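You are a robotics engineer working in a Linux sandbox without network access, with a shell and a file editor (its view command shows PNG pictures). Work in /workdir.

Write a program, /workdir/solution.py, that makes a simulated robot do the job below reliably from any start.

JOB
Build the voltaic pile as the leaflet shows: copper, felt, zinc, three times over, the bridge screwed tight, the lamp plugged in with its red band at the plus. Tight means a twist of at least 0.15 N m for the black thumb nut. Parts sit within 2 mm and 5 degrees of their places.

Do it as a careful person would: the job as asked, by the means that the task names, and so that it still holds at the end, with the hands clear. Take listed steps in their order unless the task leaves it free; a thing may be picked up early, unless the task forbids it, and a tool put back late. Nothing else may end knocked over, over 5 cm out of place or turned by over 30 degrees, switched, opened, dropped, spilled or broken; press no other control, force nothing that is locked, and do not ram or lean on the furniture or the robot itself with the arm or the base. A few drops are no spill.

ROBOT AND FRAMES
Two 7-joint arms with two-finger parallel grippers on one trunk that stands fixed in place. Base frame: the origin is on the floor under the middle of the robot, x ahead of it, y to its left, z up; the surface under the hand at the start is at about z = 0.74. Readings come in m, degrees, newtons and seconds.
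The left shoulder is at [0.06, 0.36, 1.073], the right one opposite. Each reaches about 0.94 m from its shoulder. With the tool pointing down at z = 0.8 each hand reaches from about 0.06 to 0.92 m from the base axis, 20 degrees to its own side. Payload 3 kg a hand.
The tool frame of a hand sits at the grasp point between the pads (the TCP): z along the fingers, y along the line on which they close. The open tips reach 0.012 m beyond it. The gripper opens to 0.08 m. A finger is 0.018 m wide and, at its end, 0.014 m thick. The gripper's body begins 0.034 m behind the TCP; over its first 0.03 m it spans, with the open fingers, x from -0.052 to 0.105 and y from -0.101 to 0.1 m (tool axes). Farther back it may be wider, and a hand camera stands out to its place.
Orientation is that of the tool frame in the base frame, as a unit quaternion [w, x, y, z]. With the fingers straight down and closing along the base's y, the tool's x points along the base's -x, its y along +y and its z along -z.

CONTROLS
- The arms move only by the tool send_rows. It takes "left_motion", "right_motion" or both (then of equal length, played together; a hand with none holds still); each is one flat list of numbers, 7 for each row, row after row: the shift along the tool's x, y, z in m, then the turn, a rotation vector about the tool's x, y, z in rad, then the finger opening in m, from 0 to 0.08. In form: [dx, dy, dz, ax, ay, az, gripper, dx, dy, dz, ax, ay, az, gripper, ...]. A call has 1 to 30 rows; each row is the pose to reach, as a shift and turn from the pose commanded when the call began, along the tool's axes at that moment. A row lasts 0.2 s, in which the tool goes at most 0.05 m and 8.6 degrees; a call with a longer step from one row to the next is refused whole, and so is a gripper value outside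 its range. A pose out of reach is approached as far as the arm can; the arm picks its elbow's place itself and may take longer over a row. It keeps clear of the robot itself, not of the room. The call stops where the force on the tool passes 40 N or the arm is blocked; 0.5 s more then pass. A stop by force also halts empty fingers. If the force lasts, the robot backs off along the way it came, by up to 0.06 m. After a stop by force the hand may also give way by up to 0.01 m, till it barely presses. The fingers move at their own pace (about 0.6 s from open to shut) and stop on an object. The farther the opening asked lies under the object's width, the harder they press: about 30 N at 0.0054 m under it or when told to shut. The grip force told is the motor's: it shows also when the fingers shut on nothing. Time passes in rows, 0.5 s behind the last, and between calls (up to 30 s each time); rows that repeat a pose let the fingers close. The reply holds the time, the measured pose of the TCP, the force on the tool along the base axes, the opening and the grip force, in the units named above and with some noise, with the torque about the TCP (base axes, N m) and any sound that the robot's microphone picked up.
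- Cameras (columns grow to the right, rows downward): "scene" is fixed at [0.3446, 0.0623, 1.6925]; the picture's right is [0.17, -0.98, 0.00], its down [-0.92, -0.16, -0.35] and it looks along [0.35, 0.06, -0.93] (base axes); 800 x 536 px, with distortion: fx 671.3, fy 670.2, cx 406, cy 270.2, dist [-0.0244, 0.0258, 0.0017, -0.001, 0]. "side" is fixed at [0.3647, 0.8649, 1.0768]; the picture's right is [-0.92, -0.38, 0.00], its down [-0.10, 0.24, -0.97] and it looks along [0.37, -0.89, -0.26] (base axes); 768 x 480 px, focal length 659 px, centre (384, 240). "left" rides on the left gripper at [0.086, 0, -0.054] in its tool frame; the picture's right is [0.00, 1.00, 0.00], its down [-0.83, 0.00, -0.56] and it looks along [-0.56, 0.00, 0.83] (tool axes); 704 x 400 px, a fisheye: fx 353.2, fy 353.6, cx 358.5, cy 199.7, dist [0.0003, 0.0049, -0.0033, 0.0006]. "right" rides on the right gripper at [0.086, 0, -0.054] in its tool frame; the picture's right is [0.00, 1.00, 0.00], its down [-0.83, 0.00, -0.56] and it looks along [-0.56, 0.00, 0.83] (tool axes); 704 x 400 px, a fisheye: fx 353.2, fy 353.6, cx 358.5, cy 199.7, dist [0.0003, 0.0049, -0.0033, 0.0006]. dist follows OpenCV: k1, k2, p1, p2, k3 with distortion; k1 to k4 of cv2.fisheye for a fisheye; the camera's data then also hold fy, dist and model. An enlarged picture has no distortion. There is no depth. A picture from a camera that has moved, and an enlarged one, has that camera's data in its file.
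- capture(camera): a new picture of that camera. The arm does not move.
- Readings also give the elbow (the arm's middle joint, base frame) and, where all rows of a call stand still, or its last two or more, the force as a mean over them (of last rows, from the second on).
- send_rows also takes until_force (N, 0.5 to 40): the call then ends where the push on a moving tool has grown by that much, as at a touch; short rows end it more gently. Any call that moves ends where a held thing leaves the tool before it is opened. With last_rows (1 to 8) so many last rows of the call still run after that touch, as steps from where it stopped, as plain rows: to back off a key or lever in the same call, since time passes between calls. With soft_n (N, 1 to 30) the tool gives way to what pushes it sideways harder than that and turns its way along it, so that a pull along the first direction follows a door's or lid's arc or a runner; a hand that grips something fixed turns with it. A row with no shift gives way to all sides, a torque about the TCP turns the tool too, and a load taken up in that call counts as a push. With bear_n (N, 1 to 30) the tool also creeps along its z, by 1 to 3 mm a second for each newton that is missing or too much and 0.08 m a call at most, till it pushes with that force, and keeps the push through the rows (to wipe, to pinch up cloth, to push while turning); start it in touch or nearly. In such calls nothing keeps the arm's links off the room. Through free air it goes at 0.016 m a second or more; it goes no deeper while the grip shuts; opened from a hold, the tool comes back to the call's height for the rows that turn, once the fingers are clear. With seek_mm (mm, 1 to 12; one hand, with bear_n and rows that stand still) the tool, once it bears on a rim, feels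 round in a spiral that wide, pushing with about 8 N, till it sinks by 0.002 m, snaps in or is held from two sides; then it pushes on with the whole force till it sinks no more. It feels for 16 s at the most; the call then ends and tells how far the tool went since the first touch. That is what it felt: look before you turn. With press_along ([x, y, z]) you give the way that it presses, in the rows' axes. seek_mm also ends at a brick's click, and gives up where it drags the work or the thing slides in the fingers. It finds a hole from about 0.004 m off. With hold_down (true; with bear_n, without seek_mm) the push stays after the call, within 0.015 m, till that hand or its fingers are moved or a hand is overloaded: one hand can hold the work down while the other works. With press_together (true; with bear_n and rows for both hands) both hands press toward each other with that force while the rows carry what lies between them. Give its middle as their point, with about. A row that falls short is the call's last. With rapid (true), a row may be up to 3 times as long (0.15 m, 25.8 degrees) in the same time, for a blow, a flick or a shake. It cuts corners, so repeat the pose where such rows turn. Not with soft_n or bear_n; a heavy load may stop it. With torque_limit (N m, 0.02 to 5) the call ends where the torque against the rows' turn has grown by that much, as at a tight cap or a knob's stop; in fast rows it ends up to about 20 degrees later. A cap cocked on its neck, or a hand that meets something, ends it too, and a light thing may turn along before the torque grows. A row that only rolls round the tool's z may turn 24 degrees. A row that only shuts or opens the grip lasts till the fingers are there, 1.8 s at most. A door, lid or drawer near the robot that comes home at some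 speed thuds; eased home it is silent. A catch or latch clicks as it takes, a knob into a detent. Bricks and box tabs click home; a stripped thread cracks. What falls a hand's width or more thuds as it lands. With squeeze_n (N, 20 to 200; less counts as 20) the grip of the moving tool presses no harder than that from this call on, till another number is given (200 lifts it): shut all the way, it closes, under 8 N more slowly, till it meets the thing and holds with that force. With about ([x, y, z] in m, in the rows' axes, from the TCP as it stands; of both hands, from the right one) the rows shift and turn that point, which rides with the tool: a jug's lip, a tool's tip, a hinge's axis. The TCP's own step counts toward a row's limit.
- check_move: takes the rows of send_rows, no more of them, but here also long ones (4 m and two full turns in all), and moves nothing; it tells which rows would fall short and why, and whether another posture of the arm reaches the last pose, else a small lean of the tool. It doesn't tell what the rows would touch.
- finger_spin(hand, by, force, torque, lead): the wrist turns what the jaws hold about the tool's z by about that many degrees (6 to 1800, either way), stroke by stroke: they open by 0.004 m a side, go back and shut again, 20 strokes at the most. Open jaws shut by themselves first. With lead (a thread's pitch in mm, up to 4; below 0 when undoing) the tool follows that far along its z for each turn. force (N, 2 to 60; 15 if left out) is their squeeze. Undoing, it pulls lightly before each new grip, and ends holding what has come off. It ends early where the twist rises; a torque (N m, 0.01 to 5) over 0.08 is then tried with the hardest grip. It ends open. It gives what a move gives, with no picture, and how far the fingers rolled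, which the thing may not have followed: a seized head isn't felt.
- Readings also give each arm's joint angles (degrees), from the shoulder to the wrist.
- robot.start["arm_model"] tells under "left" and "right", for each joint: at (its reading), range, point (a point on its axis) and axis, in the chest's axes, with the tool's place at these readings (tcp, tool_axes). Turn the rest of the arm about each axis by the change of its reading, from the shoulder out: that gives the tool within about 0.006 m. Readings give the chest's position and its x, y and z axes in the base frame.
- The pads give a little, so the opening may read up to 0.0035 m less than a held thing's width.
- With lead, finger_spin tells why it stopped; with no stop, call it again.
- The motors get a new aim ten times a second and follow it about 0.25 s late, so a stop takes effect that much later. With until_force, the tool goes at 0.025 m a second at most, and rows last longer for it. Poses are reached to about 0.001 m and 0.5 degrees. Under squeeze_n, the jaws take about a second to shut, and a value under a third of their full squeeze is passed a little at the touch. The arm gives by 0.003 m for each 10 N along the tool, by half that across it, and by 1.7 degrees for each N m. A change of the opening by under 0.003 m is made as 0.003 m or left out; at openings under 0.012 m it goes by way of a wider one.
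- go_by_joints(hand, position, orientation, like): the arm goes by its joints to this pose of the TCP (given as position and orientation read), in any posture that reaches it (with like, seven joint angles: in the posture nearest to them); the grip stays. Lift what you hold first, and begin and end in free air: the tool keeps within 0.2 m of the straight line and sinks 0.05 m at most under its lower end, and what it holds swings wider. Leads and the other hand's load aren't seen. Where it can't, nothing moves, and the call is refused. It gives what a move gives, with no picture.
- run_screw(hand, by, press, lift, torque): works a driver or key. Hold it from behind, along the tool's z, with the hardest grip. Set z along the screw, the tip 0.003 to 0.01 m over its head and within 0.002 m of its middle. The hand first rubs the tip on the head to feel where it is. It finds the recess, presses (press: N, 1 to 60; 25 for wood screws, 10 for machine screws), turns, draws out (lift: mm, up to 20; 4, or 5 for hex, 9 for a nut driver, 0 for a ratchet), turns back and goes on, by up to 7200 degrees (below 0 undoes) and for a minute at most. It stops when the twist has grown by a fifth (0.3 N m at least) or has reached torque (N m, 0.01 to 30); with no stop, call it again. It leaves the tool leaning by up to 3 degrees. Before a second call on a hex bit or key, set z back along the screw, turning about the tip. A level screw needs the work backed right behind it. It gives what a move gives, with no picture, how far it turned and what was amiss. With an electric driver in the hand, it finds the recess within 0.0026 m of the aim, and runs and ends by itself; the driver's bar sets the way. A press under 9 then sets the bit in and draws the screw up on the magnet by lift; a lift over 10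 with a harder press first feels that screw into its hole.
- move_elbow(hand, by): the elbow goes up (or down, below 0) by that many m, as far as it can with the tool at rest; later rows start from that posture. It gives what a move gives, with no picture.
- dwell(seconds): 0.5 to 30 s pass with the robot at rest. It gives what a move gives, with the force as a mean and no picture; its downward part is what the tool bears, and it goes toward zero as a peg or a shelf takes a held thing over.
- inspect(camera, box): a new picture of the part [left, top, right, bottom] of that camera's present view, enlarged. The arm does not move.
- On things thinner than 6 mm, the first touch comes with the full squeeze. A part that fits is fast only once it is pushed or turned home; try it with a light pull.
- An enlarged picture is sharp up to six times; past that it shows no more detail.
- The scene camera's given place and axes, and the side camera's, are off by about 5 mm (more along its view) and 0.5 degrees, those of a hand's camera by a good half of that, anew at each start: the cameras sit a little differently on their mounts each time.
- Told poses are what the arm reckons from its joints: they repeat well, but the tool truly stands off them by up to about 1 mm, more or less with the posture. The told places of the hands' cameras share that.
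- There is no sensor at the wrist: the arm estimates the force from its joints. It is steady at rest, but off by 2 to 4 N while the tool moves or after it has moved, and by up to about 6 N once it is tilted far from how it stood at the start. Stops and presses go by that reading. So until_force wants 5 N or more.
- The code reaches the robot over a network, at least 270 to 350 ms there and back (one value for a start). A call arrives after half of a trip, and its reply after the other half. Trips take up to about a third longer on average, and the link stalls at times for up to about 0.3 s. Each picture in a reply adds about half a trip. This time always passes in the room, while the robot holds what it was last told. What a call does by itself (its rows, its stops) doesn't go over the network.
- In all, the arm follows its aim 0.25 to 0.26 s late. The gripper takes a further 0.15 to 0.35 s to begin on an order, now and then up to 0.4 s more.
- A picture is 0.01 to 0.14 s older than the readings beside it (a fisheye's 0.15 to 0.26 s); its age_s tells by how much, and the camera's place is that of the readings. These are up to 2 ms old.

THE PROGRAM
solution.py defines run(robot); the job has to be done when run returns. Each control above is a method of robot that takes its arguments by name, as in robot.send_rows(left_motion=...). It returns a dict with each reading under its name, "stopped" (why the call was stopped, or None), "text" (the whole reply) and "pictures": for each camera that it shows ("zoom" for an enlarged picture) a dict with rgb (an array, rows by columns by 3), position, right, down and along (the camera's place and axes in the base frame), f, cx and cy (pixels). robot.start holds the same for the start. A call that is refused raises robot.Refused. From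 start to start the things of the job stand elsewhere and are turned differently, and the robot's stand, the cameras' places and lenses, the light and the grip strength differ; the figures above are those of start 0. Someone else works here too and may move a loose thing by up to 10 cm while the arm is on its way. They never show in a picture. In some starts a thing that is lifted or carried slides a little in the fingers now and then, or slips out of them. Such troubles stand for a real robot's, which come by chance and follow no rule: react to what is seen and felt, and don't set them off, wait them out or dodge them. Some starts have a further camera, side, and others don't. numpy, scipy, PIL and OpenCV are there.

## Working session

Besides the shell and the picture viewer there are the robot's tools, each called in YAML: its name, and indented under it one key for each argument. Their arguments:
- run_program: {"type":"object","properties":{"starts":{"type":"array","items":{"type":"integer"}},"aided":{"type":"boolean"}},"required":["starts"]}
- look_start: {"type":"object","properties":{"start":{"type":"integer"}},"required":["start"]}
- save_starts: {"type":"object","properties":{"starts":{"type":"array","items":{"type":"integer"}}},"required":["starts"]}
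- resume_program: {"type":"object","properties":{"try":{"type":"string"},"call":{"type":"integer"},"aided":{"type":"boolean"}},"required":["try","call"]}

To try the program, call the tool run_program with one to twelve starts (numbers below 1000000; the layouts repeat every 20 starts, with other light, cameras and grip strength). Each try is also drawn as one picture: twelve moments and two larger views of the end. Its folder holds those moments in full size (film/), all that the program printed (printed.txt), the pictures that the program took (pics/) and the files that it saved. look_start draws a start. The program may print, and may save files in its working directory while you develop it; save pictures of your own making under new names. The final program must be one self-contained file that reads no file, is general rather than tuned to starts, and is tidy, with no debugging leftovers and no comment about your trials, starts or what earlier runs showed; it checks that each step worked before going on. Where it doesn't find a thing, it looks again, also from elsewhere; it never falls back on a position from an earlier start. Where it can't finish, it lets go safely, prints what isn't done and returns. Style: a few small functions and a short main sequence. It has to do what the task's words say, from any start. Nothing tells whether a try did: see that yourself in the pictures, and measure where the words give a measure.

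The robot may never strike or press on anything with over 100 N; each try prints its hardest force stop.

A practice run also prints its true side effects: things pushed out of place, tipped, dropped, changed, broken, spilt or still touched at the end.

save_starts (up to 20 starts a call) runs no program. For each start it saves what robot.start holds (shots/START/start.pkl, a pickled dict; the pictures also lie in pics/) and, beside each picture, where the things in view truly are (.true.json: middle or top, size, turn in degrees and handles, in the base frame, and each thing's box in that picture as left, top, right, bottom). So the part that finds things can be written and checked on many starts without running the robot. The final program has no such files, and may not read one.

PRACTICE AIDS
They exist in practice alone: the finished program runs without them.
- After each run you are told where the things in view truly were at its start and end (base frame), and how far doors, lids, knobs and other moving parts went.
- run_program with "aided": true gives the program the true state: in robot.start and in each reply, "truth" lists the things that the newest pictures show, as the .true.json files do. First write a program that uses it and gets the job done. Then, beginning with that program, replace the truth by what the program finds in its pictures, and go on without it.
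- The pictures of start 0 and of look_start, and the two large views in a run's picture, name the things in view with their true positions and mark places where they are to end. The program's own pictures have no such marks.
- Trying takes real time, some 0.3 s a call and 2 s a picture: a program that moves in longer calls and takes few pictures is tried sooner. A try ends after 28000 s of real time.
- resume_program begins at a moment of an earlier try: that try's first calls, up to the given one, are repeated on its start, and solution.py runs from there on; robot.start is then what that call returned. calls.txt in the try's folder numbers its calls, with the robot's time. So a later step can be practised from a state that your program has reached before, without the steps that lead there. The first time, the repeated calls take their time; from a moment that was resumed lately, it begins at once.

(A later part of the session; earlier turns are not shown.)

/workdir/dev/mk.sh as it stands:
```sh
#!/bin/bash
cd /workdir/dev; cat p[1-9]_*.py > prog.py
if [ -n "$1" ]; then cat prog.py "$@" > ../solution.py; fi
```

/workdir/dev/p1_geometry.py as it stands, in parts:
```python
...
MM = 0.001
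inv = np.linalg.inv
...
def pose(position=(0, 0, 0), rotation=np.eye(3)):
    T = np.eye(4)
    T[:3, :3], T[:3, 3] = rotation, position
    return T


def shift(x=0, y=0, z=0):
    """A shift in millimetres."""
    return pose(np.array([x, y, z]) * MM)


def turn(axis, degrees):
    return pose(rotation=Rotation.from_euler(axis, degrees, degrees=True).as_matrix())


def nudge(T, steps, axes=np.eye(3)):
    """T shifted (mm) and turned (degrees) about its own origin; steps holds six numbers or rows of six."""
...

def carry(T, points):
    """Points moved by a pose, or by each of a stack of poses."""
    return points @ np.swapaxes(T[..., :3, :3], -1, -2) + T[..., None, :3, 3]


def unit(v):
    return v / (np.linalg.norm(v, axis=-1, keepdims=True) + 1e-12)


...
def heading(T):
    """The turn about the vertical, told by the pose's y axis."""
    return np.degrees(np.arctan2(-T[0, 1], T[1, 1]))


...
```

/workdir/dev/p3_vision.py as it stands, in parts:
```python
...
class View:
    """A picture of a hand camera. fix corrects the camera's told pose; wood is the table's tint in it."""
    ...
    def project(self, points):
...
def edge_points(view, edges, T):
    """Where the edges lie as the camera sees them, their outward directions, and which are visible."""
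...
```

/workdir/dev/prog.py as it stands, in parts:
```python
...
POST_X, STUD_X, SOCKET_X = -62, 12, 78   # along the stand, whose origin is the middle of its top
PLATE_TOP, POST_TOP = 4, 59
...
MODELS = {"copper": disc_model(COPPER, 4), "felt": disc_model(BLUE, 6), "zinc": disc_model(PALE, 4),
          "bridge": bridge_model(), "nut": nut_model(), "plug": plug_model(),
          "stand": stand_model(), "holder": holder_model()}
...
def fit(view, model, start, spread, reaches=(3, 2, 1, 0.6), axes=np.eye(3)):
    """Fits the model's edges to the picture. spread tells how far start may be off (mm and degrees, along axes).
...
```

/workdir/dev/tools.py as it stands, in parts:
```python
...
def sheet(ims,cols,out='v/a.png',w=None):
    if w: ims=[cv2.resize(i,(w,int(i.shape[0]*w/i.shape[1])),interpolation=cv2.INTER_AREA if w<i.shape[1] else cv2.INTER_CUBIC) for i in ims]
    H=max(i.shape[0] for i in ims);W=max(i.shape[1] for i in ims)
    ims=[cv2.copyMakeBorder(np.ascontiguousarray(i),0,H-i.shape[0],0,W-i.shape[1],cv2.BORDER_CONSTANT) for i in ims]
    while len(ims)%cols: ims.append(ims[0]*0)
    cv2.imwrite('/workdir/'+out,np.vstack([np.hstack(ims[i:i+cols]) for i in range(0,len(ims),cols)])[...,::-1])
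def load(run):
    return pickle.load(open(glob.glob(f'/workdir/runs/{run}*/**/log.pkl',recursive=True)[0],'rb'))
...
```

```bash
cd /workdir/dev; cat > p4_arm.py <<'E'
# ---------------------------------------------------------------- one arm and its camera

def hand_pose(position, yaw, lean=0):
    """The tool pointing down. At yaw 0 its camera is on the robot's side; lean lifts the camera's side."""
    return pose(position) @ turn("z", yaw) @ turn("y", 180 + lean)


class Arm:
    def __init__(self, robot, side):
        self.robot, self.side, self.sign = robot, side, 1 if side == "left" else -1
        self.shoulder = np.array([0.06, 0.36 * self.sign, 1.073])
        self.jaws, self.fix, self.wood = 80, np.eye(4), None
        self.note(robot.start)
        self.lens = View(robot.start["pictures"][side], self.fix)
        self.mount = inv(self.pose) @ self.lens.told

    def note(self, reply):
        w, x, y, z = reply[self.side + "_orientation"]
        self.pose = pose(reply[self.side + "_position"], Rotation.from_quat([x, y, z, w]).as_matrix())
        self.opening = reply[self.side + "_opening"] / MM
        self.force = np.array(reply[self.side + "_ft_force"])
        self.reply = reply

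    def twist(self, T):
        """How far the wrist is turned from the middle of its range, and the yaw counted from that middle."""
        ahead = T[:2, 3] - self.shoulder[:2]
        middle = np.degrees(np.arctan2(ahead[1], ahead[0])) - 45 * self.sign
        twist = (heading(T) - middle + 180) % 360 - 180
        return twist, middle + twist

    def send(self, poses, start, **options):
        """Plays the poses as rows; tells why the call was stopped, if it was."""
        steps = inv(start) @ np.array(poses)
        rows = np.column_stack([steps[:, :3, 3], Rotation.from_matrix(steps[:, :3, :3]).as_rotvec(),
                                np.full(len(steps), self.jaws * MM)])
        self.note(self.robot.send_rows(**{self.side + "_motion": rows.ravel().tolist()}, **options))
        return self.reply["stopped"]

    def move(self, goal, pace=40, **options):
        """Goes straight to the goal at pace mm a row, turning the way that the wrist allows."""
        start = self.pose
        if np.linalg.norm(difference(start, goal)[3:]) < 0.35:
            goal = pose(goal[:3, 3], start[:3, :3])
        spin = self.twist(goal)[1] - self.twist(start)[1]
        rest = difference(turn("z", spin) @ start, goal)[3:]
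        travel = difference(start, goal)[:3]
        n = int(np.ceil(max(np.linalg.norm(travel) / pace, (abs(spin) + np.linalg.norm(rest)) / 8, 0.1)))
        poses = [nudge(nudge(start, [*travel * s, 0, 0, spin * s]), [0, 0, 0, *turn("z", spin * (s - 1))[:3, :3] @ rest * s])
                 for s in np.arange(n + 1) / n]
        batch = 18 if abs(spin) > 90 else 30
        for i in range(0, n, batch):
            if self.send(poses[i + 1:i + 1 + batch], poses[i], **options):
                return False
        return True

    def rise(self, height, pace=40, **options):
        return self.move(shift(z=height) @ self.pose, pace, **options)

    def grip(self, opening, **options):
        self.jaws = opening
        self.send([self.pose] * 2, self.pose, **options)

    def look(self, point=None, radius=None):
        """The whole picture, or an enlarged one of what lies within radius mm of the point."""
        if point is None:
            return View(self.robot.capture(camera=self.side)["pictures"][self.side], self.fix, self.wood)
        self.lens.pose = self.pose @ self.mount @ self.fix
        half = np.clip(self.lens.focal[0] * np.arctan2(radius * MM, np.linalg.norm(point - self.lens.pose[:3, 3])), 30, 199)
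        middle = np.clip(self.lens.project(point), half, self.lens.size - half)
        box = [int(edge) for edge in (*middle - half, *middle + half)]
        return View(self.robot.inspect(camera=self.side, box=box)["pictures"]["zoom"], self.fix, self.wood)


def calibrate(arm, views, stand):
    """Finds how the camera truly sits on the hand from views of the stand. Gives the stand's pose."""
    for spread in (5, 2, 1, 1):
        seen = []
        for view in views:
            view.pose = view.told @ arm.fix
            T, share = fit(view, MODELS["stand"], stand, np.full(6, spread), np.array([2, 1.4, 1, 0.6, 0.4, 0.3]) * (spread + 1))
            seen.append(inv(view.pose) @ T)

        def misses(x):
            fix, place = nudge(np.eye(4), x[:6]), nudge(stand, [*x[6:9], 0, 0, x[9]])
            errors = [difference(place, view.told @ fix @ T) * [1, 1, 1, 2, 2, 2] for view, T in zip(views, seen)]
            return np.concatenate([*errors, x[:3] / 30, x[3:6] / 3])

        x = least_squares(misses, np.zeros(10), loss="soft_l1", f_scale=0.3).x
        print(spread, x.round(2), np.abs(misses(x)[:-6]).reshape(-1, 6).max(1).round(2))
        arm.fix, stand = nudge(np.eye(4), x[:6]), nudge(stand, [*x[6:9], 0, 0, x[9]])
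    return stand


E
python3 - <<'E'
s=open('p1_geometry.py').read()
s=s.replace('''def carry(T, points):''','''def difference(A, B):
    """The nudge that takes pose A to pose B."""
    return np.r_[(B[:3, 3] - A[:3, 3]) / MM, Rotation.from_matrix(B[:3, :3] @ A[:3, :3].T).as_rotvec(degrees=True)]


def carry(T, points):''')
open('p1_geometry.py','w').write(s)
E
cat > xlib.py <<'E'
import pickle
np.set_printoptions(suppress=True, precision=2, linewidth=200)
_n=[0]
def overlay(view, items, name=None):
    im=np.clip(view.image,0,255).astype(np.uint8).copy()
    for model,T in items:
        p,o,vis=edge_points(view,model.edges,T)
        for u in view.project(p)[vis]:
            if abs(u).max()<5000: cv2.circle(im,(int(round(u[0]*16)),int(round(u[1]*16))),16,(0,255,0),-1,cv2.LINE_AA,4)
    if name:
        _n[0]+=1; cv2.imwrite(f'o{_n[0]:03d}_{name}.jpg',im[...,::-1])
    return im
def say(arm,tag):
    r=arm.reply;s=arm.side
    print(tag,s[0],(arm.pose[:3,3]*1e3).round(1),'F',r[s+'_ft_force'],'T',r[s+'_ft_torque'],'o',round(arm.opening,1),r[s+'_grasp_force'],r['stopped'] or '')
def show(T): return f"{(T[:3,3]*1e3).round(2)} yaw {heading(T):.2f} tilt {T[:2,2]*57.3}"
def cal(arm,stand):
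    views=[]
    for yaw,lean,h in ((0,0,150),(-60,0,130),(60,25,150),(30,-10,120),(0,30,170)):
        yaw=yaw-20*arm.sign
        T=hand_pose((0,0,0),yaw,lean); cam=T@arm.mount
        aim=unit(cam[:3,2]-.15*cam[:3,1]*1)
        T[:3,3]=stand[:3,3]-aim*(h+70)*MM/-aim[2]-cam[:3,3]
        arm.move(T); views.append(arm.look(stand[:3,3],120))
    st=calibrate(arm,views,stand)
    for v in views: v.pose=v.told@arm.fix
    overlay(views[0],[(MODELS['stand'],st)],'cal')
    print('stand',show(st)); return st
def locate(arm,kind,T,spread=(4,4,.5,.2,.2,3),radius=None,reaches=(4,2,1,.6)):
    m=MODELS[kind]; v=arm.look(carry(T,m.middle[None]*MM)[0],radius or max(m.half)*1.3+8)
    T2,q=fit(v,m,T,spread,reaches); overlay(v,[(m,T2)],kind); print(kind,show(T2),'q',round(q,2)); return T2
E
cat > x1.py <<'E'
def run(robot):
    L,R=Arm(robot,'left'),Arm(robot,'right')
    L.move(hand_pose((.4,.55,1.05),0))
    stand=cal(R,pose((.664,.131,.76))@turn('z',117))
    R.move(hand_pose((.735,-.072,.90),0))
    R.jaws=58; R.move(hand_pose((.735,-.072,.83),0))
    D=locate(R,'copper',pose((.735,-.072,.757)))
    G=hand_pose(D[:3,3]+[0,0,.008],0)
    R.move(shift(z=20)@G); R.move(G,5,until_force=8); say(R,'down')
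    R.grip(0); say(R,'shut'); print(R.reply['text'])
    held=inv(R.pose)@D
    R.rise(20,5); say(R,'up')
    R.rise(100); 
    D=locate(R,'copper',R.pose@held,(2,2,2,3,3,.1)); print('held',show(inv(R.pose)@D),'was',show(held))
    top=stand@shift(POST_X,0,POST_TOP)
    R.move(hand_pose(top[:3,3]+[0,0,.045],0))
    D=locate(R,'copper',R.pose@held,(2,2,2,3,3,.1)); held=inv(R.pose)@D; print('held',show(held))
    stand=locate(R,'stand',stand,(2,2,.2,.05,.05,1),130)
    v=R.look(top[:3,3],20); overlay(v,[(MODELS['stand'],stand)],'post')
    top=stand@shift(POST_X,0,POST_TOP)
    def goal(h): return pose(top[:3,3]+[0,0,h*MM]-(R.pose@held)[:3,3]+R.pose[:3,3],R.pose[:3,:3])
    for h in (15,4): R.move(goal(h),8); say(R,f'h{h}'); print((goal(h)-R.pose)[:3,3]*1e3)
    ok=R.move(goal(-10),2,until_force=6); say(R,'in'); print((goal(-10)-R.pose)[:3,3]*1e3)
    overlay(R.look(top[:3,3],40),[],'on')
    if ok:
        R.move(goal(-52),5,until_force=6); say(R,'in2')
        R.grip(58); say(R,'open'); print(R.reply['text'][:300])
    R.rise(70)
    locate(R,'copper',stand@shift(POST_X,0,4),(1,1,3,2,2,.1))
E
./mk.sh xlib.py x1.py; cd ..; python3 -c "import solution"
```

```text
(no output)
```

run_program:
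  starts: [0]
  aided: true

```text
start 0: the program ran to its end; ended at 44 s after 31 calls; force stops 0; side effects: volta copper2 is still touched; picture: runs/008_start0/film.png
truly, at the start (base frame, m): pile stand middle [0.664, 0.131, 0.78], turned 117.0 degrees; copper disc middle [0.812, 0.395, 0.759], turned -87.0 degrees; felt disc middle [0.669, 0.388, 0.76], turned -87.0 degrees; zinc disc middle [0.663, -0.072, 0.759], turned -90.0 degrees; copper disc middle [0.672, 0.312, 0.759], turned -87.0 degrees; felt disc middle [0.807, -0.072, 0.76], turned -90.0 degrees; zinc disc middle [0.744, 0.316, 0.759], turned -87.0 degrees; copper disc middle [0.735, -0.072, 0.759], turned -90.0 degrees; felt disc middle [0.816, 0.319, 0.76], turned -87.0 degrees; zinc disc middle [0.74, 0.392, 0.759], turned -87.0 degrees; brass bridge middle [0.785, -0.14, 0.759], turned 0.0 degrees; black thumb nut middle [0.778, -0.191, 0.755], turned 160.0 degrees; black thumb nut middle [0.695, -0.187, 0.755], turned -34.0 degrees; lamp plug middle [0.599, -0.166, 0.75], turned 176.0 degrees; fittings board middle [0.735, -0.125, 0.753], turned -90.0 degrees; disc board middle [0.742, 0.354, 0.75], turned -87.0 degrees
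truly, at the end (base frame, m): pile stand middle [0.664, 0.131, 0.78], turned 117.0 degrees; copper disc middle [0.812, 0.395, 0.759], turned -87.0 degrees; felt disc middle [0.669, 0.388, 0.76], turned -87.0 degrees; zinc disc middle [0.663, -0.072, 0.759], turned -90.0 degrees; copper disc middle [0.672, 0.312, 0.759], turned -87.0 degrees; felt disc middle [0.807, -0.072, 0.76], turned -90.0 degrees; zinc disc middle [0.744, 0.316, 0.759], turned -87.0 degrees; copper disc middle [0.694, 0.076, 0.884], turned -90.0 degrees; felt disc middle [0.816, 0.319, 0.76], turned -87.0 degrees; zinc disc middle [0.74, 0.392, 0.759], turned -87.0 degrees; brass bridge middle [0.785, -0.14, 0.759], turned 0.0 degrees; black thumb nut middle [0.778, -0.191, 0.755], turned 160.0 degrees; black thumb nut middle [0.695, -0.187, 0.755], turned -34.0 degrees; lamp plug middle [0.599, -0.166, 0.75], turned 176.0 degrees; fittings board middle [0.735, -0.125, 0.753], turned -90.0 degrees; voltaic pile leaflet middle [0.985, 0.023, 0.873], turned -94.0 degrees
5 [-1.53  0.58  5.18 -0.16  0.36 -0.1   0.33  0.57 -0.67  0.23] [0.9  0.37 0.23 0.29 0.32]
2 [-1.52  0.6   5.15 -0.15  0.36 -0.08 -0.01  0.01  0.03 -0.03] [0.9  0.35 0.22 0.3  0.32]
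1 [-1.53  0.59  5.16 -0.15  0.36 -0.08 -0.    0.   -0.01 -0.  ] [0.89 0.35 0.22 0.29 0.32]
1 [-1.53  0.59  5.16 -0.15  0.36 -0.08 -0.    0.   -0.    0.  ] [0.89 0.35 0.22 0.29 0.32]
stand [664.31 131.58 759.35] yaw 117.19 tilt [0. 0.]
copper [734.52 -71.29 756.94] yaw 0.00 tilt [ 0.08 -0.  ] q 0.97
down r [735.1 -71.6 764.4] F [0.5, 0.1, 0.5] T [-0.05, 0.12, 0.21] o 58.0 0.1 
shut r [735.1 -71.6 764.5] F [0.5, 0.2, 0.4] T [-0.04, 0.12, 0.21] o 42.7 29.9 
clock: 29.6
left_position: [0.4, 0.5501, 1.05]
left_orientation: [0.0, -0.001, 1.0, 0.0]
left_ft_force: [-0.4, -2.4, 0.9]
left_mean force: [-0.52, -2.39, 0.93]
left_ft_torque: [0.14, -0.06, 0.09]
left_opening: 0.08
left_grasp_force: 0.0
left_joint angles: [-12.6, -27.5, -15.9, 148.6, -8.5, 58.2, -22.2]
left_elbow: [-0.018, 0.366, 1.3901]
right_position: [0.7351, -0.0716, 0.7645]
right_orientation: [0.002, 0.001, 1.0, -0.001]
right_ft_force: [0.5, 0.2, 0.4]
right_mean force: [0.46, 0.23, 0.43]
right_ft_torque: [-0.04, 0.12, 0.21]
right_opening: 0.0427
right_grasp_force: 29.9
right_joint angles: [19.1, 57.2, 5.3, 76.4, -6.4, 46.5, 26.5]
right_elbow: [0.3512, -0.251, 1.175]
right joints allow a turn about the tool's z of: [110.0, -250.0]
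chest position: [0.0001, 0.0001, 1.0729]
chest axes: [[1.0, 0.0, 0.0], [0.0, 1.0, 0.0], [0.0, 0.0, 1.0]]
up r [734.9 -71.6 784.6] F [0.3, 0.0, -0.1] T [0.09, 0.14, -0.07] o 42.7 29.8 
copper [734.82 -70.89 876.15] yaw 0.00 tilt [ 0.12 -0.2 ] q 0.94
held [0.2  0.83 7.95] yaw -0.12 tilt [-0.23 -0.31] was [0.61 0.33 7.56] yaw -0.12 tilt [-0.31 -0.12]
copper [692.16  77.24 855.52] yaw 0.00 tilt [ 0.12 -0.18] q 0.93
held [1.   0.87 8.57] yaw -0.11 tilt [-0.47 -0.4 ]
stand [664.34 131.51 759.46] yaw 117.24 tilt [-0.01 -0.  ] q 0.93
h15 r [693.4  75.7 841.5] F [-0.5, 0.2, 0.9] T [0.04, 0.02, -0.06] o 42.7 30.2 
[ 0.26 -0.18  0.54]
h4 r [693.3  75.9 831.3] F [0.8, 1.0, -0.6] T [-0.01, 0.24, 0.24] o 42.7 29.9 
[ 0.36 -0.38 -0.26]
in r [693.   75.9 819.4] F [0.2, 0.6, 0.5] T [0.13, 0.23, 0.05] o 42.7 30.3 stopped in row 8 (right hand): the force on the tool changed by as much as was asked; the commanded pose now lies on the row's line, as far along as the tool got
[ 0.66 -0.38 -2.36]
copper [698.4   76.95 757.08] yaw 117.27 tilt [ 2.58 -1.25] q 0.19
```

```bash
cd /workdir/dev; cat >> tools.py <<'E'
def runsheet(run,pat='',cols=3,w=450,sl=slice(None)):
    f=[x for x in sorted(glob.glob(f'/workdir/runs/{run}*/o[0-9]*.jpg')) if pat in x.split('/')[-1]][sl]
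    ims=[cv2.imread(x)[...,::-1].copy() for x in f]
    for i,x in zip(ims,f): cv2.putText(i,x.split('/')[-1][:-4],(5,22),0,.8,(255,255,0),2)
    sheet(ims,cols,w=w)
if __name__=='__main__':
    a=sys.argv[1:]+['']*5
    runsheet(a[0],a[1],int(a[2] or 3),int(a[3] or 450),eval('slice('+(a[4] or 'None')+')'))
E
python3 tools.py 008 '' 4 400
```

```text
(no output)
```

View /workdir/v/a.png

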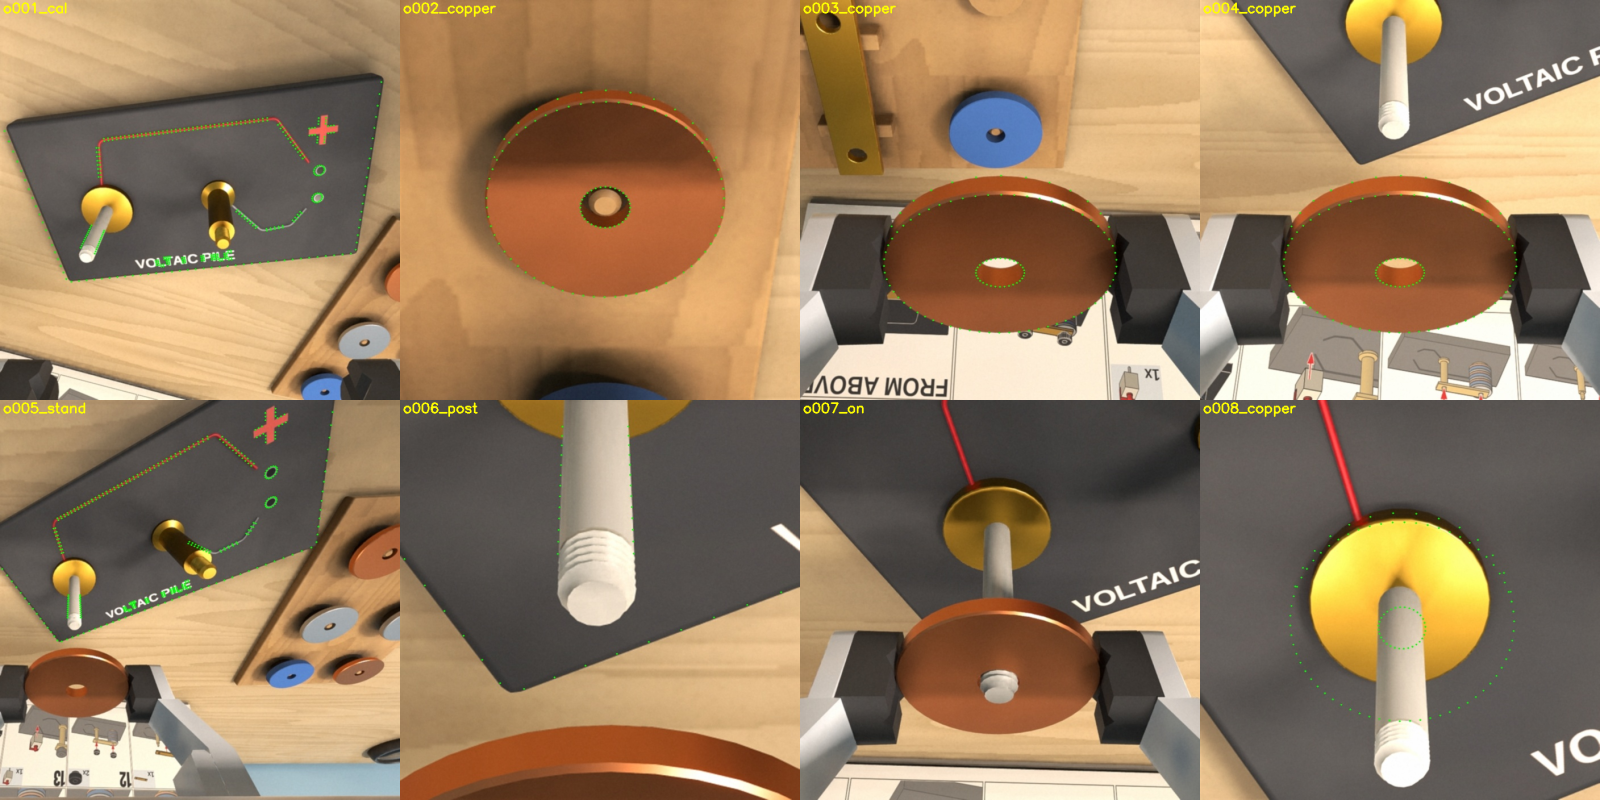

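```bash
cd /workdir/dev; cat ../runs/008_start0/pics/*zoom.json | head -c 900; python3 - <<'E'
s=open('p4_arm.py').read()
s=s.replace('''        batch = 18 if abs(spin) > 90 else 30
        for i in range(0, n, batch):''','''        poses += [poses[-1]] * 2
        batch = 18 if abs(spin) > 90 else 30
        for i in range(0, n, batch):''')
s=s.replace('''            return View(self.robot.capture(camera=self.side)["pictures"][self.side], self.fix, self.wood)
''','''            return self.seen(self.robot.capture(camera=self.side)["pictures"][self.side])
''')
s=s.replace('''        return View(self.robot.inspect(camera=self.side, box=box)["pictures"]["zoom"], self.fix, self.wood)
''','''        return self.seen(self.robot.inspect(camera=self.side, box=box)["pictures"]["zoom"])

    def seen(self, picture):
        view = View(picture, self.fix, self.wood)
        print('   drift',difference(self.pose, view.told @ inv(self.mount)).round(2))
        self.pose = view.told @ inv(self.mount)
        return view
''')
open('p4_arm.py','w').write(s)
E
cat > x1.py <<'E'
def put_disc(A,kind,xy,stand,seat,yaw=0):
    A.jaws=58; A.move(hand_pose((*xy,.90),yaw))
    A.move(hand_pose((*xy,.83),yaw))
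    D=locate(A,kind,pose((*xy,.757)))
    G=hand_pose(D[:3,3]+[0,0,.010],yaw)
    A.move(shift(z=20)@G); A.move(G,5,until_force=8)
    A.grip(0); say(A,'shut')
    held=inv(A.pose)@D
    A.rise(20,5); A.rise(100); 
    top=stand@shift(POST_X,0,POST_TOP)
    A.move(hand_pose(top[:3,3]+[0,0,.045],yaw))
    D=locate(A,kind,A.pose@held,(2,2,2,3,3,.1)); held=inv(A.pose)@D; print('held',show(held))
    stand=locate(A,'stand',stand,(2,2,.2,.05,.05,1),130)
    top=stand@shift(POST_X,0,POST_TOP)
    def goal(h): return pose(top[:3,3]+[0,0,h*MM]-(A.pose@held)[:3,3]+A.pose[:3,3],A.pose[:3,:3])
    for h in (15,4): A.move(goal(h),8); print('h',h,(goal(h)-A.pose)[:3,3]*1e3)
    for k in range(4):
        ok=A.move(goal(max(-46,seat+3-59)),3,until_force=10); say(A,'in'); print((goal(0)-A.pose)[:3,3]*1e3)
        if ok: break
    A.grip(58); say(A,'open'); print(A.reply['text'][-200:] if 'sound' in A.reply['text'] else '')
    A.rise(70)
    locate(A,kind,stand@shift(POST_X,0,seat),(1,1,3,2,2,.1))
    return stand
def run(robot):
    L,R=Arm(robot,'left'),Arm(robot,'right')
    L.move(hand_pose((.4,.55,1.05),0))
    stand=cal(R,pose((.664,.131,.76))@turn('z',117))
    stand=put_disc(R,'copper',(.735,-.072),stand,4)
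    stand=put_disc(R,'felt',(.807,-.072),stand,8)
    stand=put_disc(R,'zinc',(.663,-.072),stand,14)
    R.move(hand_pose((.4,-.45,1.05),0))
    stand=cal(L,stand)
    for kind,xy,seat in (('copper',(.672,.312),18),('felt',(.669,.388),22),('zinc',(.744,.316),28),('copper',(.812,.395),32),('felt',(.816,.319),36),('zinc',(.74,.392),42)):
        stand=put_disc(L,kind,xy,stand,seat)
    L.move(hand_pose((.4,.55,1.05),0))
    pickle.dump((L.fix,R.fix,stand),open('cal.pkl','wb'))
E
./mk.sh xlib.py x1.py
```

```text
{"position": [0.565, 0.0947, 0.9794], "right": [-0.3419, 0.9397, 0.0004], "down": [0.7782, 0.2828, 0.5608], "along": [0.5269, 0.192, -0.8279], "f": 630.3, "cx": 346.8, "cy": 446.8, "age_s": 0.206}{"position": [0.5915, 0.1941, 0.9597], "right": [0.6461, 0.7633, -0.0007], "down": [0.6334, -0.5356, 0.5585], "along": [0.4259, -0.3613, -0.8295], "f": 570.5, "cx": 356.7, "cy": 410.1, "age_s": 0.204}{"position": [0.582, 0.1567, 0.9667], "right": [0.0865, 0.9962, 0.0012], "down": [0.8897, -0.0778, 0.45], "along": [0.4483, -0.0379, -0.893], "f": 571.1, "cx": 425.1, "cy": 416.0, "age_s": 0.199}{"position": [0.5768, 0.0267, 0.9503], "right": [-0.7671, 0.6415, 0.001], "down": [0.4601, 0.5492, 0.6976], "along": [0.447, 0.5356, -0.7164], "f": 603.5, "cx": 356.9, "cy": 430.6, "age_s": 0.205}{"position": [0.612, 0.0728, 0.9748], "right": [-0.6095, 0.7928, 0.0017], "down": [0.7054, 0.5413, 0.4577], "alon
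```

run_program:
  starts: [0]
  aided: true

```text
start 0: the program ran to its end; ended at 338 s after 196 calls; force stops 0; side effects: none; picture: runs/009_start0/film.png
truly, at the start (base frame, m): pile stand middle [0.664, 0.131, 0.78], turned 117.0 degrees; copper disc middle [0.812, 0.395, 0.759], turned -87.0 degrees; felt disc middle [0.669, 0.388, 0.76], turned -87.0 degrees; zinc disc middle [0.663, -0.072, 0.759], turned -90.0 degrees; copper disc middle [0.672, 0.312, 0.759], turned -87.0 degrees; felt disc middle [0.807, -0.072, 0.76], turned -90.0 degrees; zinc disc middle [0.744, 0.316, 0.759], turned -87.0 degrees; copper disc middle [0.735, -0.072, 0.759], turned -90.0 degrees; felt disc middle [0.816, 0.319, 0.76], turned -87.0 degrees; zinc disc middle [0.74, 0.392, 0.759], turned -87.0 degrees; brass bridge middle [0.785, -0.14, 0.759], turned 0.0 degrees; black thumb nut middle [0.778, -0.191, 0.755], turned 160.0 degrees; black thumb nut middle [0.695, -0.187, 0.755], turned -34.0 degrees; lamp plug middle [0.599, -0.166, 0.75], turned 176.0 degrees; fittings board middle [0.735, -0.125, 0.753], turned -90.0 degrees; disc board middle [0.742, 0.354, 0.75], turned -87.0 degrees
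truly, at the end (base frame, m): pile stand middle [0.664, 0.131, 0.78], turned 117.0 degrees; copper disc middle [0.692, 0.076, 0.783], turned -89.0 degrees; felt disc middle [0.644, 0.072, 0.769], turned -86.0 degrees; zinc disc middle [0.693, 0.076, 0.771], turned -89.0 degrees; copper disc middle [0.693, 0.076, 0.775], turned -89.0 degrees; felt disc middle [0.646, 0.078, 0.763], turned -99.0 degrees; zinc disc middle [0.693, 0.076, 0.779], turned -91.0 degrees; copper disc middle [0.692, 0.076, 0.767], turned -89.0 degrees; felt disc middle [0.648, 0.071, 0.775], turned -83.0 degrees; zinc disc middle [0.692, 0.077, 0.787], turned -87.0 degrees; brass bridge middle [0.785, -0.14, 0.759], turned 0.0 degrees; black thumb nut middle [0.778, -0.191, 0.755], turned 160.0 degrees; black thumb nut middle [0.695, -0.187, 0.755], turned -34.0 degrees; lamp plug middle [0.599, -0.166, 0.75], turned 176.0 degrees; orange t-shirt middle [0.689, 0.697, 0.771], its own corners (two of the hem, then the upper outer ends) [[0.721, 0.708, 0.749], [0.695, 0.715, 0.741], [0.631, 0.783, 0.741], [0.716, 0.597, 0.742]], the middle of its top edge [0.645, 0.68, 0.742], 21% lying open
g as the tool got
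[-0.52  0.22  5.1 ]
in l [682.9  75.2 830.7] F [-0.5, -1.2, 1.1] T [0.2, -0.27, 0.17] o 36.2 29.6 stopped in row 3 (left hand): the force on the tool changed by as much as was asked; the commanded pose now lies on the row's line, as far along as the tool got
[-0.75  0.41  5.08]
in l [682.4  75.6 830.7] F [0.2, -0.2, 1.2] T [0.02, -0.08, 0.14] o 36.2 29.9 stopped in row 4 (left hand): the force on the tool changed by as much as was asked; the commanded pose now lies on the row's line, as far along as the tool got
[-0.15  0.04  5.14]
open l [682.5  75.6 830.7] F [0.6, -0.4, 0.2] T [0.01, -0.06, 0.14] o 58.3 0.0 

   drift [ 0.24 -0.26 -0.48  0.02 -0.03  0.01]
felt [690.31  76.83 795.99] yaw 117.22 tilt [-2.64 -0.82] q 0.13
   drift [ 0.17 -0.04 -0.33  0.01 -0.07  0.02]
zinc [738.94 391.8  758.19] yaw -0.01 tilt [-0.11 -0.02] q 0.76
shut l [739.8 392.  768.2] F [-1.1, -2.3, 0.5] T [0.13, -0.15, 0.21] o 42.4 30.2 
   drift [ 0.16 -0.08 -0.35 -0.   -0.05  0.  ]
zinc [690.94  76.17 853.22] yaw -0.01 tilt [ 0.06 -0.52] q 0.93
held [ 0.84  0.21 10.43] yaw 0.13 tilt [-0.22 -0.3 ]
   drift [-0.    0.   -0.11  0.    0.   -0.  ]
stand [663.15 131.3  760.56] yaw 117.23 tilt [ 0.02 -0.04] q 0.86
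h 15 [ 0.16 -0.23 -0.46]
h 4 [ 0.06 -0.33  0.04]
in l [692.4  75.2 823.1] F [-1.7, -2.3, 1.7] T [0.25, -0.4, 0.21] o 42.4 30.3 stopped in row 7 (left hand): the force on the tool changed by as much as was asked; the commanded pose now lies on the row's line, as far along as the tool got
[-0.04  0.67  6.84]
in l [692.5  75.3 823. ] F [-1.4, -2.6, 1.4] T [0.33, -0.39, 0.19] o 42.4 30.0 stopped in row 4 (left hand): the force on the tool changed by as much as was asked; the commanded pose now lies on the row's line, as far along as the tool got
[-0.14  0.57  6.94]
in l [692.4  75.2 823. ] F [-1.2, -2.1, 2.2] T [0.26, -0.33, 0.21] o 42.4 30.5 stopped in row 4 (left hand): the force on the tool changed by as much as was asked; the commanded pose now lies on the row's line, as far along as the tool got
[-0.04  0.67  6.94]
in l [692.4  75.2 823. ] F [-1.6, -2.6, 2.5] T [0.29, -0.35, 0.21] o 42.4 29.8 stopped in row 3 (left hand): the force on the tool changed by as much as was asked; the commanded pose now lies on the row's line, as far along as the tool got
[-0.04  0.67  6.94]
open l [692.4  75.2 822.9] F [-1.5, -2.7, 2.3] T [0.27, -0.35, 0.2] o 58.4 0.0 

   drift [ 0.25 -0.36 -0.06  0.01 -0.05  0.01]
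zinc [687.7   75.42 812.13] yaw 117.47 tilt [-6.65  4.42] q 0.16
```

```bash
cd /workdir/dev; grep -v drift ../runs/009*/printed.txt | cut -c1-110 | head -90; grep drift ../runs/009*/printed.txt | head -14; python3 tools.py 009 '' 4 400 1,13
```

```text
5 [-1.72  0.41  5.14 -0.14  0.48 -0.16  0.19  0.58 -0.5   0.35] [0.23 0.27 0.1  0.31 0.24]
2 [-1.71  0.43  5.11 -0.14  0.47 -0.13 -0.01  0.01  0.03 -0.04] [0.23 0.25 0.11 0.32 0.24]
1 [-1.72  0.43  5.13 -0.14  0.47 -0.13 -0.    0.   -0.02 -0.  ] [0.22 0.25 0.1  0.3  0.23]
1 [-1.72  0.43  5.13 -0.14  0.47 -0.13  0.   -0.    0.    0.  ] [0.22 0.25 0.1  0.3  0.23]
stand [664.18 131.59 759.51] yaw 117.31 tilt [0. 0.]
copper [734.5  -71.17 757.02] yaw -0.00 tilt [ 0.06 -0.04] q 0.96
shut r [735.1 -70.7 767.2] F [0.6, 0.4, 0.0] T [-0.09, 0.22, 0.05] o 42.6 29.2 
copper [692.27  76.61 852.65] yaw -0.00 tilt [ 0.21 -1.04] q 0.94
held [ 0.7   0.32 10.75] yaw 0.07 tilt [-0.01 -1.  ]
stand [664.   131.33 759.45] yaw 117.31 tilt [ 0. -0.] q 0.92
h 15 [ 0.49 -0.28 -0.6 ]
h 4 [-0.41 -0.38  0.6 ]
in r [693.1  76.4 828.1] F [-0.8, 0.1, -0.1] T [0.05, 0.15, -0.07] o 42.6 29.9 stopped in row 5 (right hand): 
[ 0.09 -0.48  1.1 ]
in r [693.2  76.  821.8] F [0.0, -0.3, 1.0] T [0.24, 0.1, -0.09] o 42.6 29.0 stopped in row 6 (right hand): th
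[-0.01 -0.08  7.4 ]
in r [693.2  76.  820.9] F [0.1, 0.1, -0.1] T [0.1, 0.16, -0.03] o 42.6 29.7 stopped in row 4 (right hand): th
[-0.01 -0.08  8.3 ]
in r [693.1  76.1 785.6] F [-4.0, -0.8, 2.1] T [0.16, 0.18, 0.01] o 42.6 29.4 
[ 0.09 -0.2  43.6 ]
open r [693.   76.1 785.6] F [-0.2, -0.1, 0.5] T [0.14, 0.11, 0.01] o 57.6 0.1 

copper [691.95  76.72 764.8 ] yaw 117.31 tilt [-0.18  0.1 ] q 0.76
felt [805.91 -71.01 757.72] yaw -0.01 tilt [-0.09 -0.01] q 0.87
shut r [805.5 -71.2 768. ] F [-0.5, -1.4, 0.7] T [0.26, -0.05, 0.1] o 36.2 29.7 
felt [704.19  77.48 844.2 ] yaw 0.11 tilt [-6.01 -2.25] q 0.53
held [-11.62   0.9   18.7 ] yaw -0.07 tilt [ 6.19 -2.19]
stand [664.28 131.51 759.43] yaw 117.33 tilt [ 0.01 -0.01] q 0.93
h 15 [ 0.4   0.63 -0.63]
h 4 [ 0.3  -0.47 -0.03]
in r [681.7  76.5 829.9] F [0.8, 0.3, -0.2] T [0.07, 0.06, 0.03] o 36.2 29.4 stopped in row 8 (right hand): th
[-0.54 -0.97  7.24]
in r [682.2  76.2 829.6] F [1.1, 0.6, -0.3] T [-0.01, 0.24, 0.04] o 36.2 29.9 stopped in row 4 (right hand): t
[-1.19 -0.75  7.45]
in r [681.7  76.3 829.7] F [0.6, 0.4, -0.9] T [-0.08, 0.17, 0.05] o 36.2 29.6 stopped in row 4 (right hand): t
[-0.57 -0.81  7.42]
in r [682.   76.4 829.6] F [0.6, 0.6, 0.2] T [0.04, 0.22, -0.03] o 36.2 29.8 stopped in row 4 (right hand): th
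[-0.87 -0.91  7.52]
open r [682.   76.4 829.6] F [0.3, 0.6, -0.9] T [0.05, 0.21, -0.03] o 58.2 0.0 

felt [691.73  76.8  763.32] yaw 117.33 tilt [-0.09 -0.08] q 0.72
zinc [662.59 -71.26 757.06] yaw -0.00 tilt [-0.02  0.04] q 0.88
shut r [662.5 -70.9 767.2] F [-1.2, -0.1, 0.5] T [0.09, -0.09, -0.02] o 42.5 30.1 
zinc [693.12  77.41 852.85] yaw -0.01 tilt [ 0.1  -1.04] q 0.94
held [ 0.18  0.34 10.95] yaw 0.03 tilt [-0.1  -0.86]
stand [664.19 131.59 759.4 ] yaw 117.32 tilt [ 0.   -0.01] q 0.8
h 15 [ 0.33  0.44 -0.36]
h 4 [0.23 0.44 0.14]
in r [692.5  76.2 821.1] F [-1.2, -0.3, -1.0] T [-0.08, -0.13, 0.16] o 42.5 30.2 stopped in row 7 (right hand)
[ 0.33 -0.06  8.24]
in r [692.7  76.5 788.5] F [-3.4, -1.1, 1.0] T [0.21, 0.19, 0.11] o 42.5 29.7 
[ 0.15 -0.36 40.84]
open r [692.7  75.7 788.5] F [-0.7, -0.7, 0.5] T [0.11, 0.26, -0.04] o 58.6 0.0 

zinc [691.39  76.27 772.81] yaw 117.57 tilt [ 7.25 -2.05] q 0.75
5 [ 1.57 -0.02 -3.39  0.06  0.05  0.11 -0.95 -0.05  1.24 -0.21] [0.28 0.31 0.08 0.21 0.34]
2 [ 1.32 -0.13 -3.37  0.03  0.13  0.01  0.01  0.   -0.04  0.11] [0.27 0.35 0.15 0.21 0.48]
1 [ 1.29 -0.14 -3.36  0.03  0.13  0.    0.   -0.   -0.01  0.01] [0.25 0.35 0.16 0.19 0.52]
1 [ 1.3  -0.14 -3.36  0.03  0.13  0.   -0.    0.    0.   -0.  ] [0.25 0.35 0.16 0.19 0.51]
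stand [663.25 131.53 760.59] yaw 117.24 tilt [ 0.   -0.01]
copper [670.54 312.38 758.26] yaw -0.00 tilt [-0.1 -0. ] q 0.91
shut l [671.1 312.  768.5] F [-1.7, -1.2, 1.2] T [0.05, -0.36, 0.14] o 42.5 30.2 
copper [691.24  76.65 853.36] yaw -0.00 tilt [0.18 0.19] q 0.92
held [ 0.87  0.17 10.66] yaw 0.06 tilt [-0.19  0.52]
stand [663.11 131.28 760.53] yaw 117.19 tilt [ 0.01 -0.01] q 0.86
h 15 [ 0.02 -0.32 -0.43]
h 4 [ 0.02  0.78 -0.33]
in l [692.4  75.6 823.1] F [-3.5, -1.6, -1.1] T [0.06, -0.33, 0.13] o 42.5 29.9 stopped in row 8 (left hand): 
[-0.06  0.28  7.07]
in l [692.2  75.5 791.8] F [-2.8, -0.5, 1.3] T [0.01, 0.03, 0.19] o 42.5 29.9 
[ 0.14  0.38 38.37]
open l [692.5  75.6 791.8] F [0.1, 0.1, -0.5] T [-0.08, -0.14, 0.14] o 58.6 0.1 

copper [689.42  75.89 778.89] yaw 117.44 tilt [ 7.79 -1.06] q 0.71
felt [666.27 388.25 758.79] yaw -0.01 tilt [-0.09 -0.01] q 0.77
shut l [666.  388.3 769.1] F [-1.4, -0.1, -0.1] T [-0.08, -0.3, 0.14] o 36.5 30.0 
felt [700.13  76.36 848.23] yaw 0.05 tilt [-2.77 -2.48] q 0.53
held [-7.73  0.14 16.04] yaw 0.02 tilt [ 2.61 -2.23]
stand [663.11 131.58 760.58] yaw 117.19 tilt [ 0.01 -0.02] q 0.86
h 15 [ 0.09 -0.2  -0.52]
h 4 [-0.41  0.4  -0.02]
in l [683.8  76.1 831.2] F [0.9, -1.4, 2.3] T [0.22, 0.01, 0.0] o 36.2 28.8 stopped in row 6 (left hand): the 
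[-0.11  0.1   4.38]
in l [685.1  75.7 831.3] F [-0.3, -1.3, 2.3] T [-0.02, -0.19, 0.06] o 36.2 28.9 stopped in row 3 (left hand): 
[-1.41  0.5   4.28]
in l [684.5  75.9 831.4] F [-1.5, -0.8, 0.3] T [-0.08, -0.38, 0.14] o 36.2 29.1 stopped in row 4 (left hand): 
[-0.81  0.3   4.18]
in l [684.6  75.7 831.3] F [-0.3, -0.6, 0.4] T [-0.09, -0.27, 0.12] o 36.2 29.7 stopped in row 4 (left hand): 
[-1.    0.5   4.24]
open l [683.7  75.3 831.2] F [0.6, -0.6, 0.2] T [0.01, -0.11, 0.12] o 58.2 0.1 
   drift [ 0.68 -0.23  0.05  0.08 -0.   -0.01]
   drift [ 0.09  0.19  0.22 -0.03 -0.05  0.1 ]
   drift [ 0.4   0.    0.09  0.06 -0.02  0.04]
   drift [ 0.48  0.11 -0.12  0.09  0.    0.12]
   drift [ 1.07 -0.49 -0.09  0.05  0.15  0.12]
   drift [ 0.29  0.09  0.21 -0.    0.1   0.03]
   drift [ 0.41 -0.12 -0.1   0.04 -0.03  0.07]
   drift [ 0.  -0.1  0.  -0.   0.   0. ]
   drift [ 0.43  0.05 -0.18  0.07 -0.04  0.04]
   drift [ 0.33  0.26  0.13  0.06 -0.05  0.05]
   drift [ 0.73  0.25 -0.07  0.06 -0.05  0.04]
   drift [ 0.01  0.01  0.11  0.01 -0.01 -0.  ]
   drift [ 0.19  0.23 -0.31  0.07  0.01  0.13]
   drift [0.68 0.07 0.17 0.07 0.02 0.04]
```

View /workdir/v/a.png

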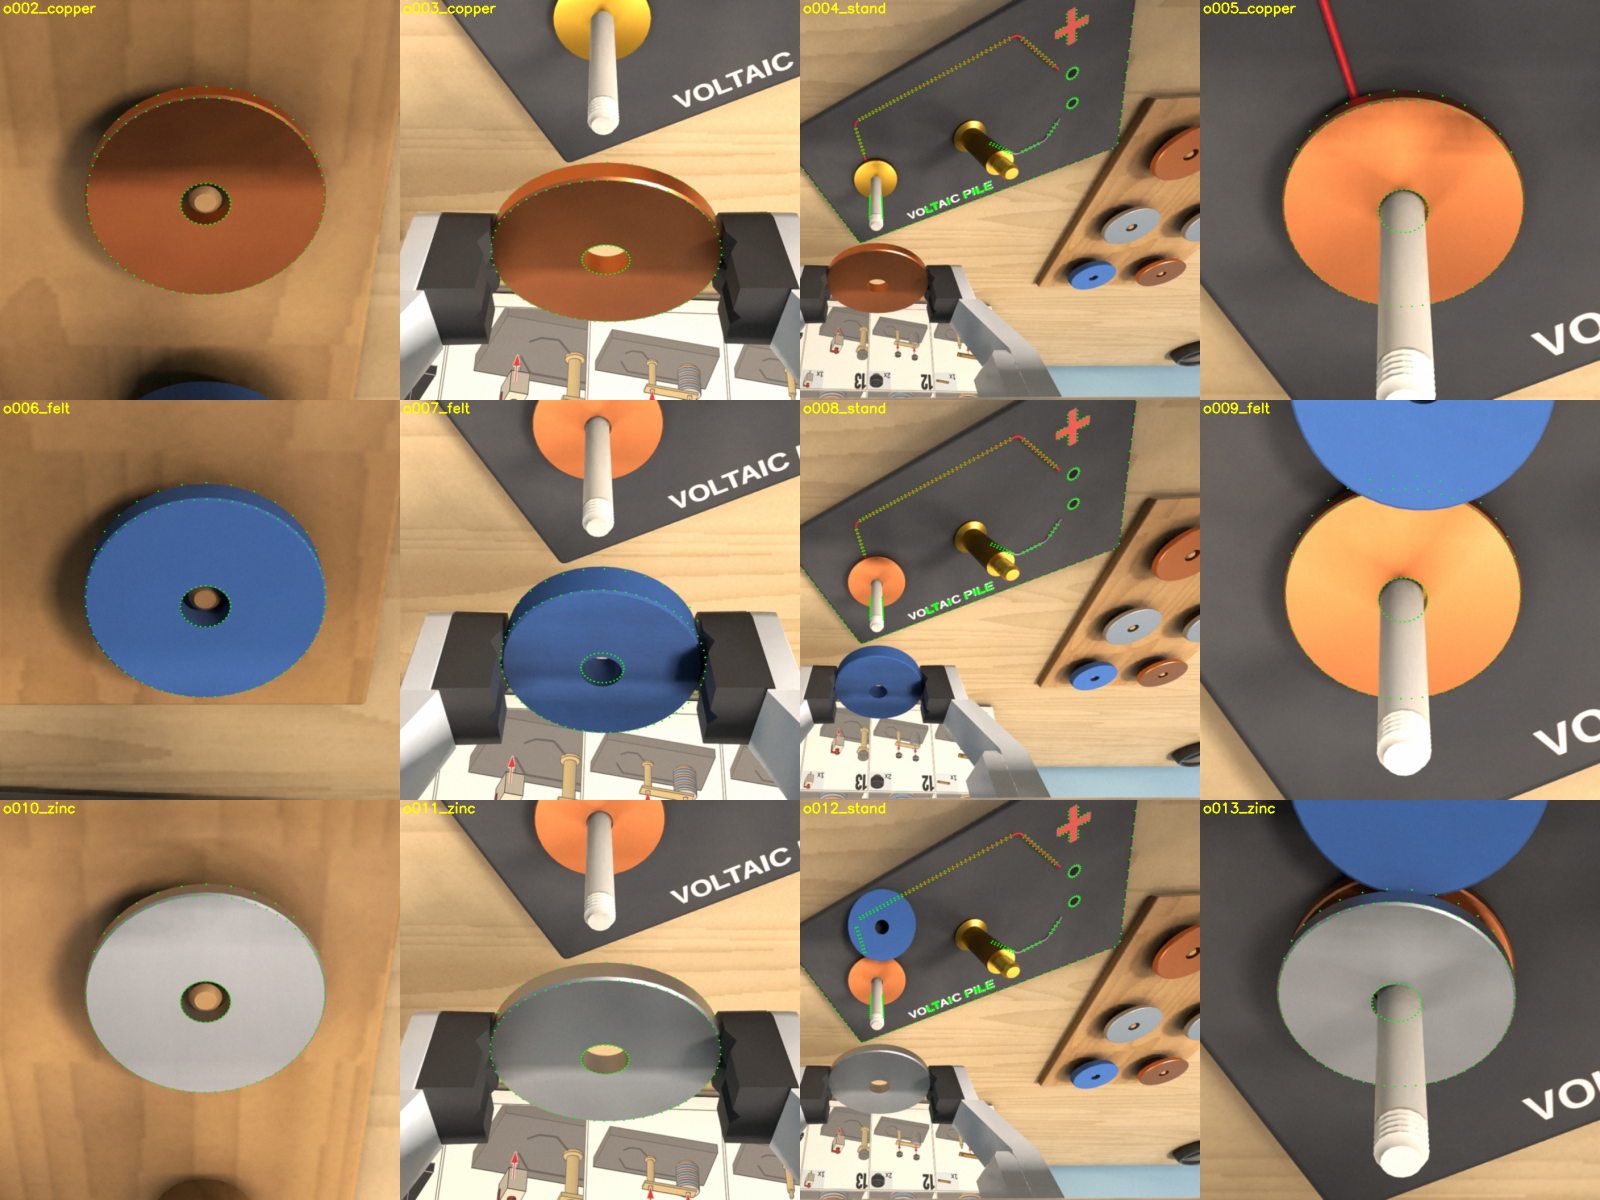

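```bash
cd /workdir/dev; cp ../runs/009*/cal.pkl .; python3 - <<'E'
import pickle,numpy as np
a=pickle.load(open('cal.pkl','rb'))
open('xlib.py','a').write(f"\nLFIX,RFIX,STAND0=[np.array(m) for m in {[np.round(m,6).tolist() for m in a]}]\n")
s=open('p4_arm.py').read()
s=s.replace("        print('   drift',difference(self.pose, view.told @ inv(self.mount)).round(2))\n","")
open('p4_arm.py','w').write(s)
E
cat > x2.py <<'E'
def run(robot):
    R=Arm(robot,'right'); R.fix=RFIX
    cmd=R.pose.copy()
    def go(T,n,hold=0,**kw):
        nonlocal cmd
        d=difference(cmd,T)
        R.send([nudge(cmd,d*min(1,(i+1)/n)) for i in range(n+hold)],cmd,**kw); cmd=T
        out=[difference(cmd,R.pose)]
        for i in range(5): R.send([cmd],cmd); out.append(difference(cmd,R.pose))
        print(d[:3].round(1),n,hold,kw,' '.join(str(o[:3].round(1)) for o in out),out[-1][3:].round(1))
    P=lambda x,y,z:hand_pose((x,y,z),0)
    go(P(.69,-.1,.95),5); go(P(.69,.076,.95),5); go(P(.69,.076,.87),3)
    go(P(.6905,.076,.86),2); go(P(.6905,.0755,.85),2); go(P(.69,.0755,.84),4,0,until_force=10)
    go(P(.69,.0755,.95),3,5); go(P(.6,-.1,.9),5,5);  go(P(.6,-.1,.85),17,0,until_force=10); go(P(.6,-.1,.80),17,0); go(P(.6,-.1,.9),3,0)
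    pics=[]
    R.jaws=58; R.move(P(.807,-.072,.9)); R.move(P(.807,-.072,.83))
    D=locate(R,'felt',pose((.807,-.072,.7565)))
    for o in (42,41,40,38,0):
        G=hand_pose(D[:3,3]+[0,0,.010],0)
        R.move(G,5,until_force=8); R.grip(o); R.grip(o); say(R,f'o{o}')
        R.rise(25,5); R.grip(o); v=R.look(R.pose[:3,3]+[0,0,-.007],33); overlay(v,[],f'felt{o}'); pics.append((v.image,v.pose,v.focal,v.centre,R.pose,R.opening))
        R.move(G,5,until_force=8); R.grip(58); R.grip(58)
    R.rise(100)
    pickle.dump(pics,open('log.pkl','wb'))
E
./mk.sh xlib.py x2.py
```

```text
(no output)
```

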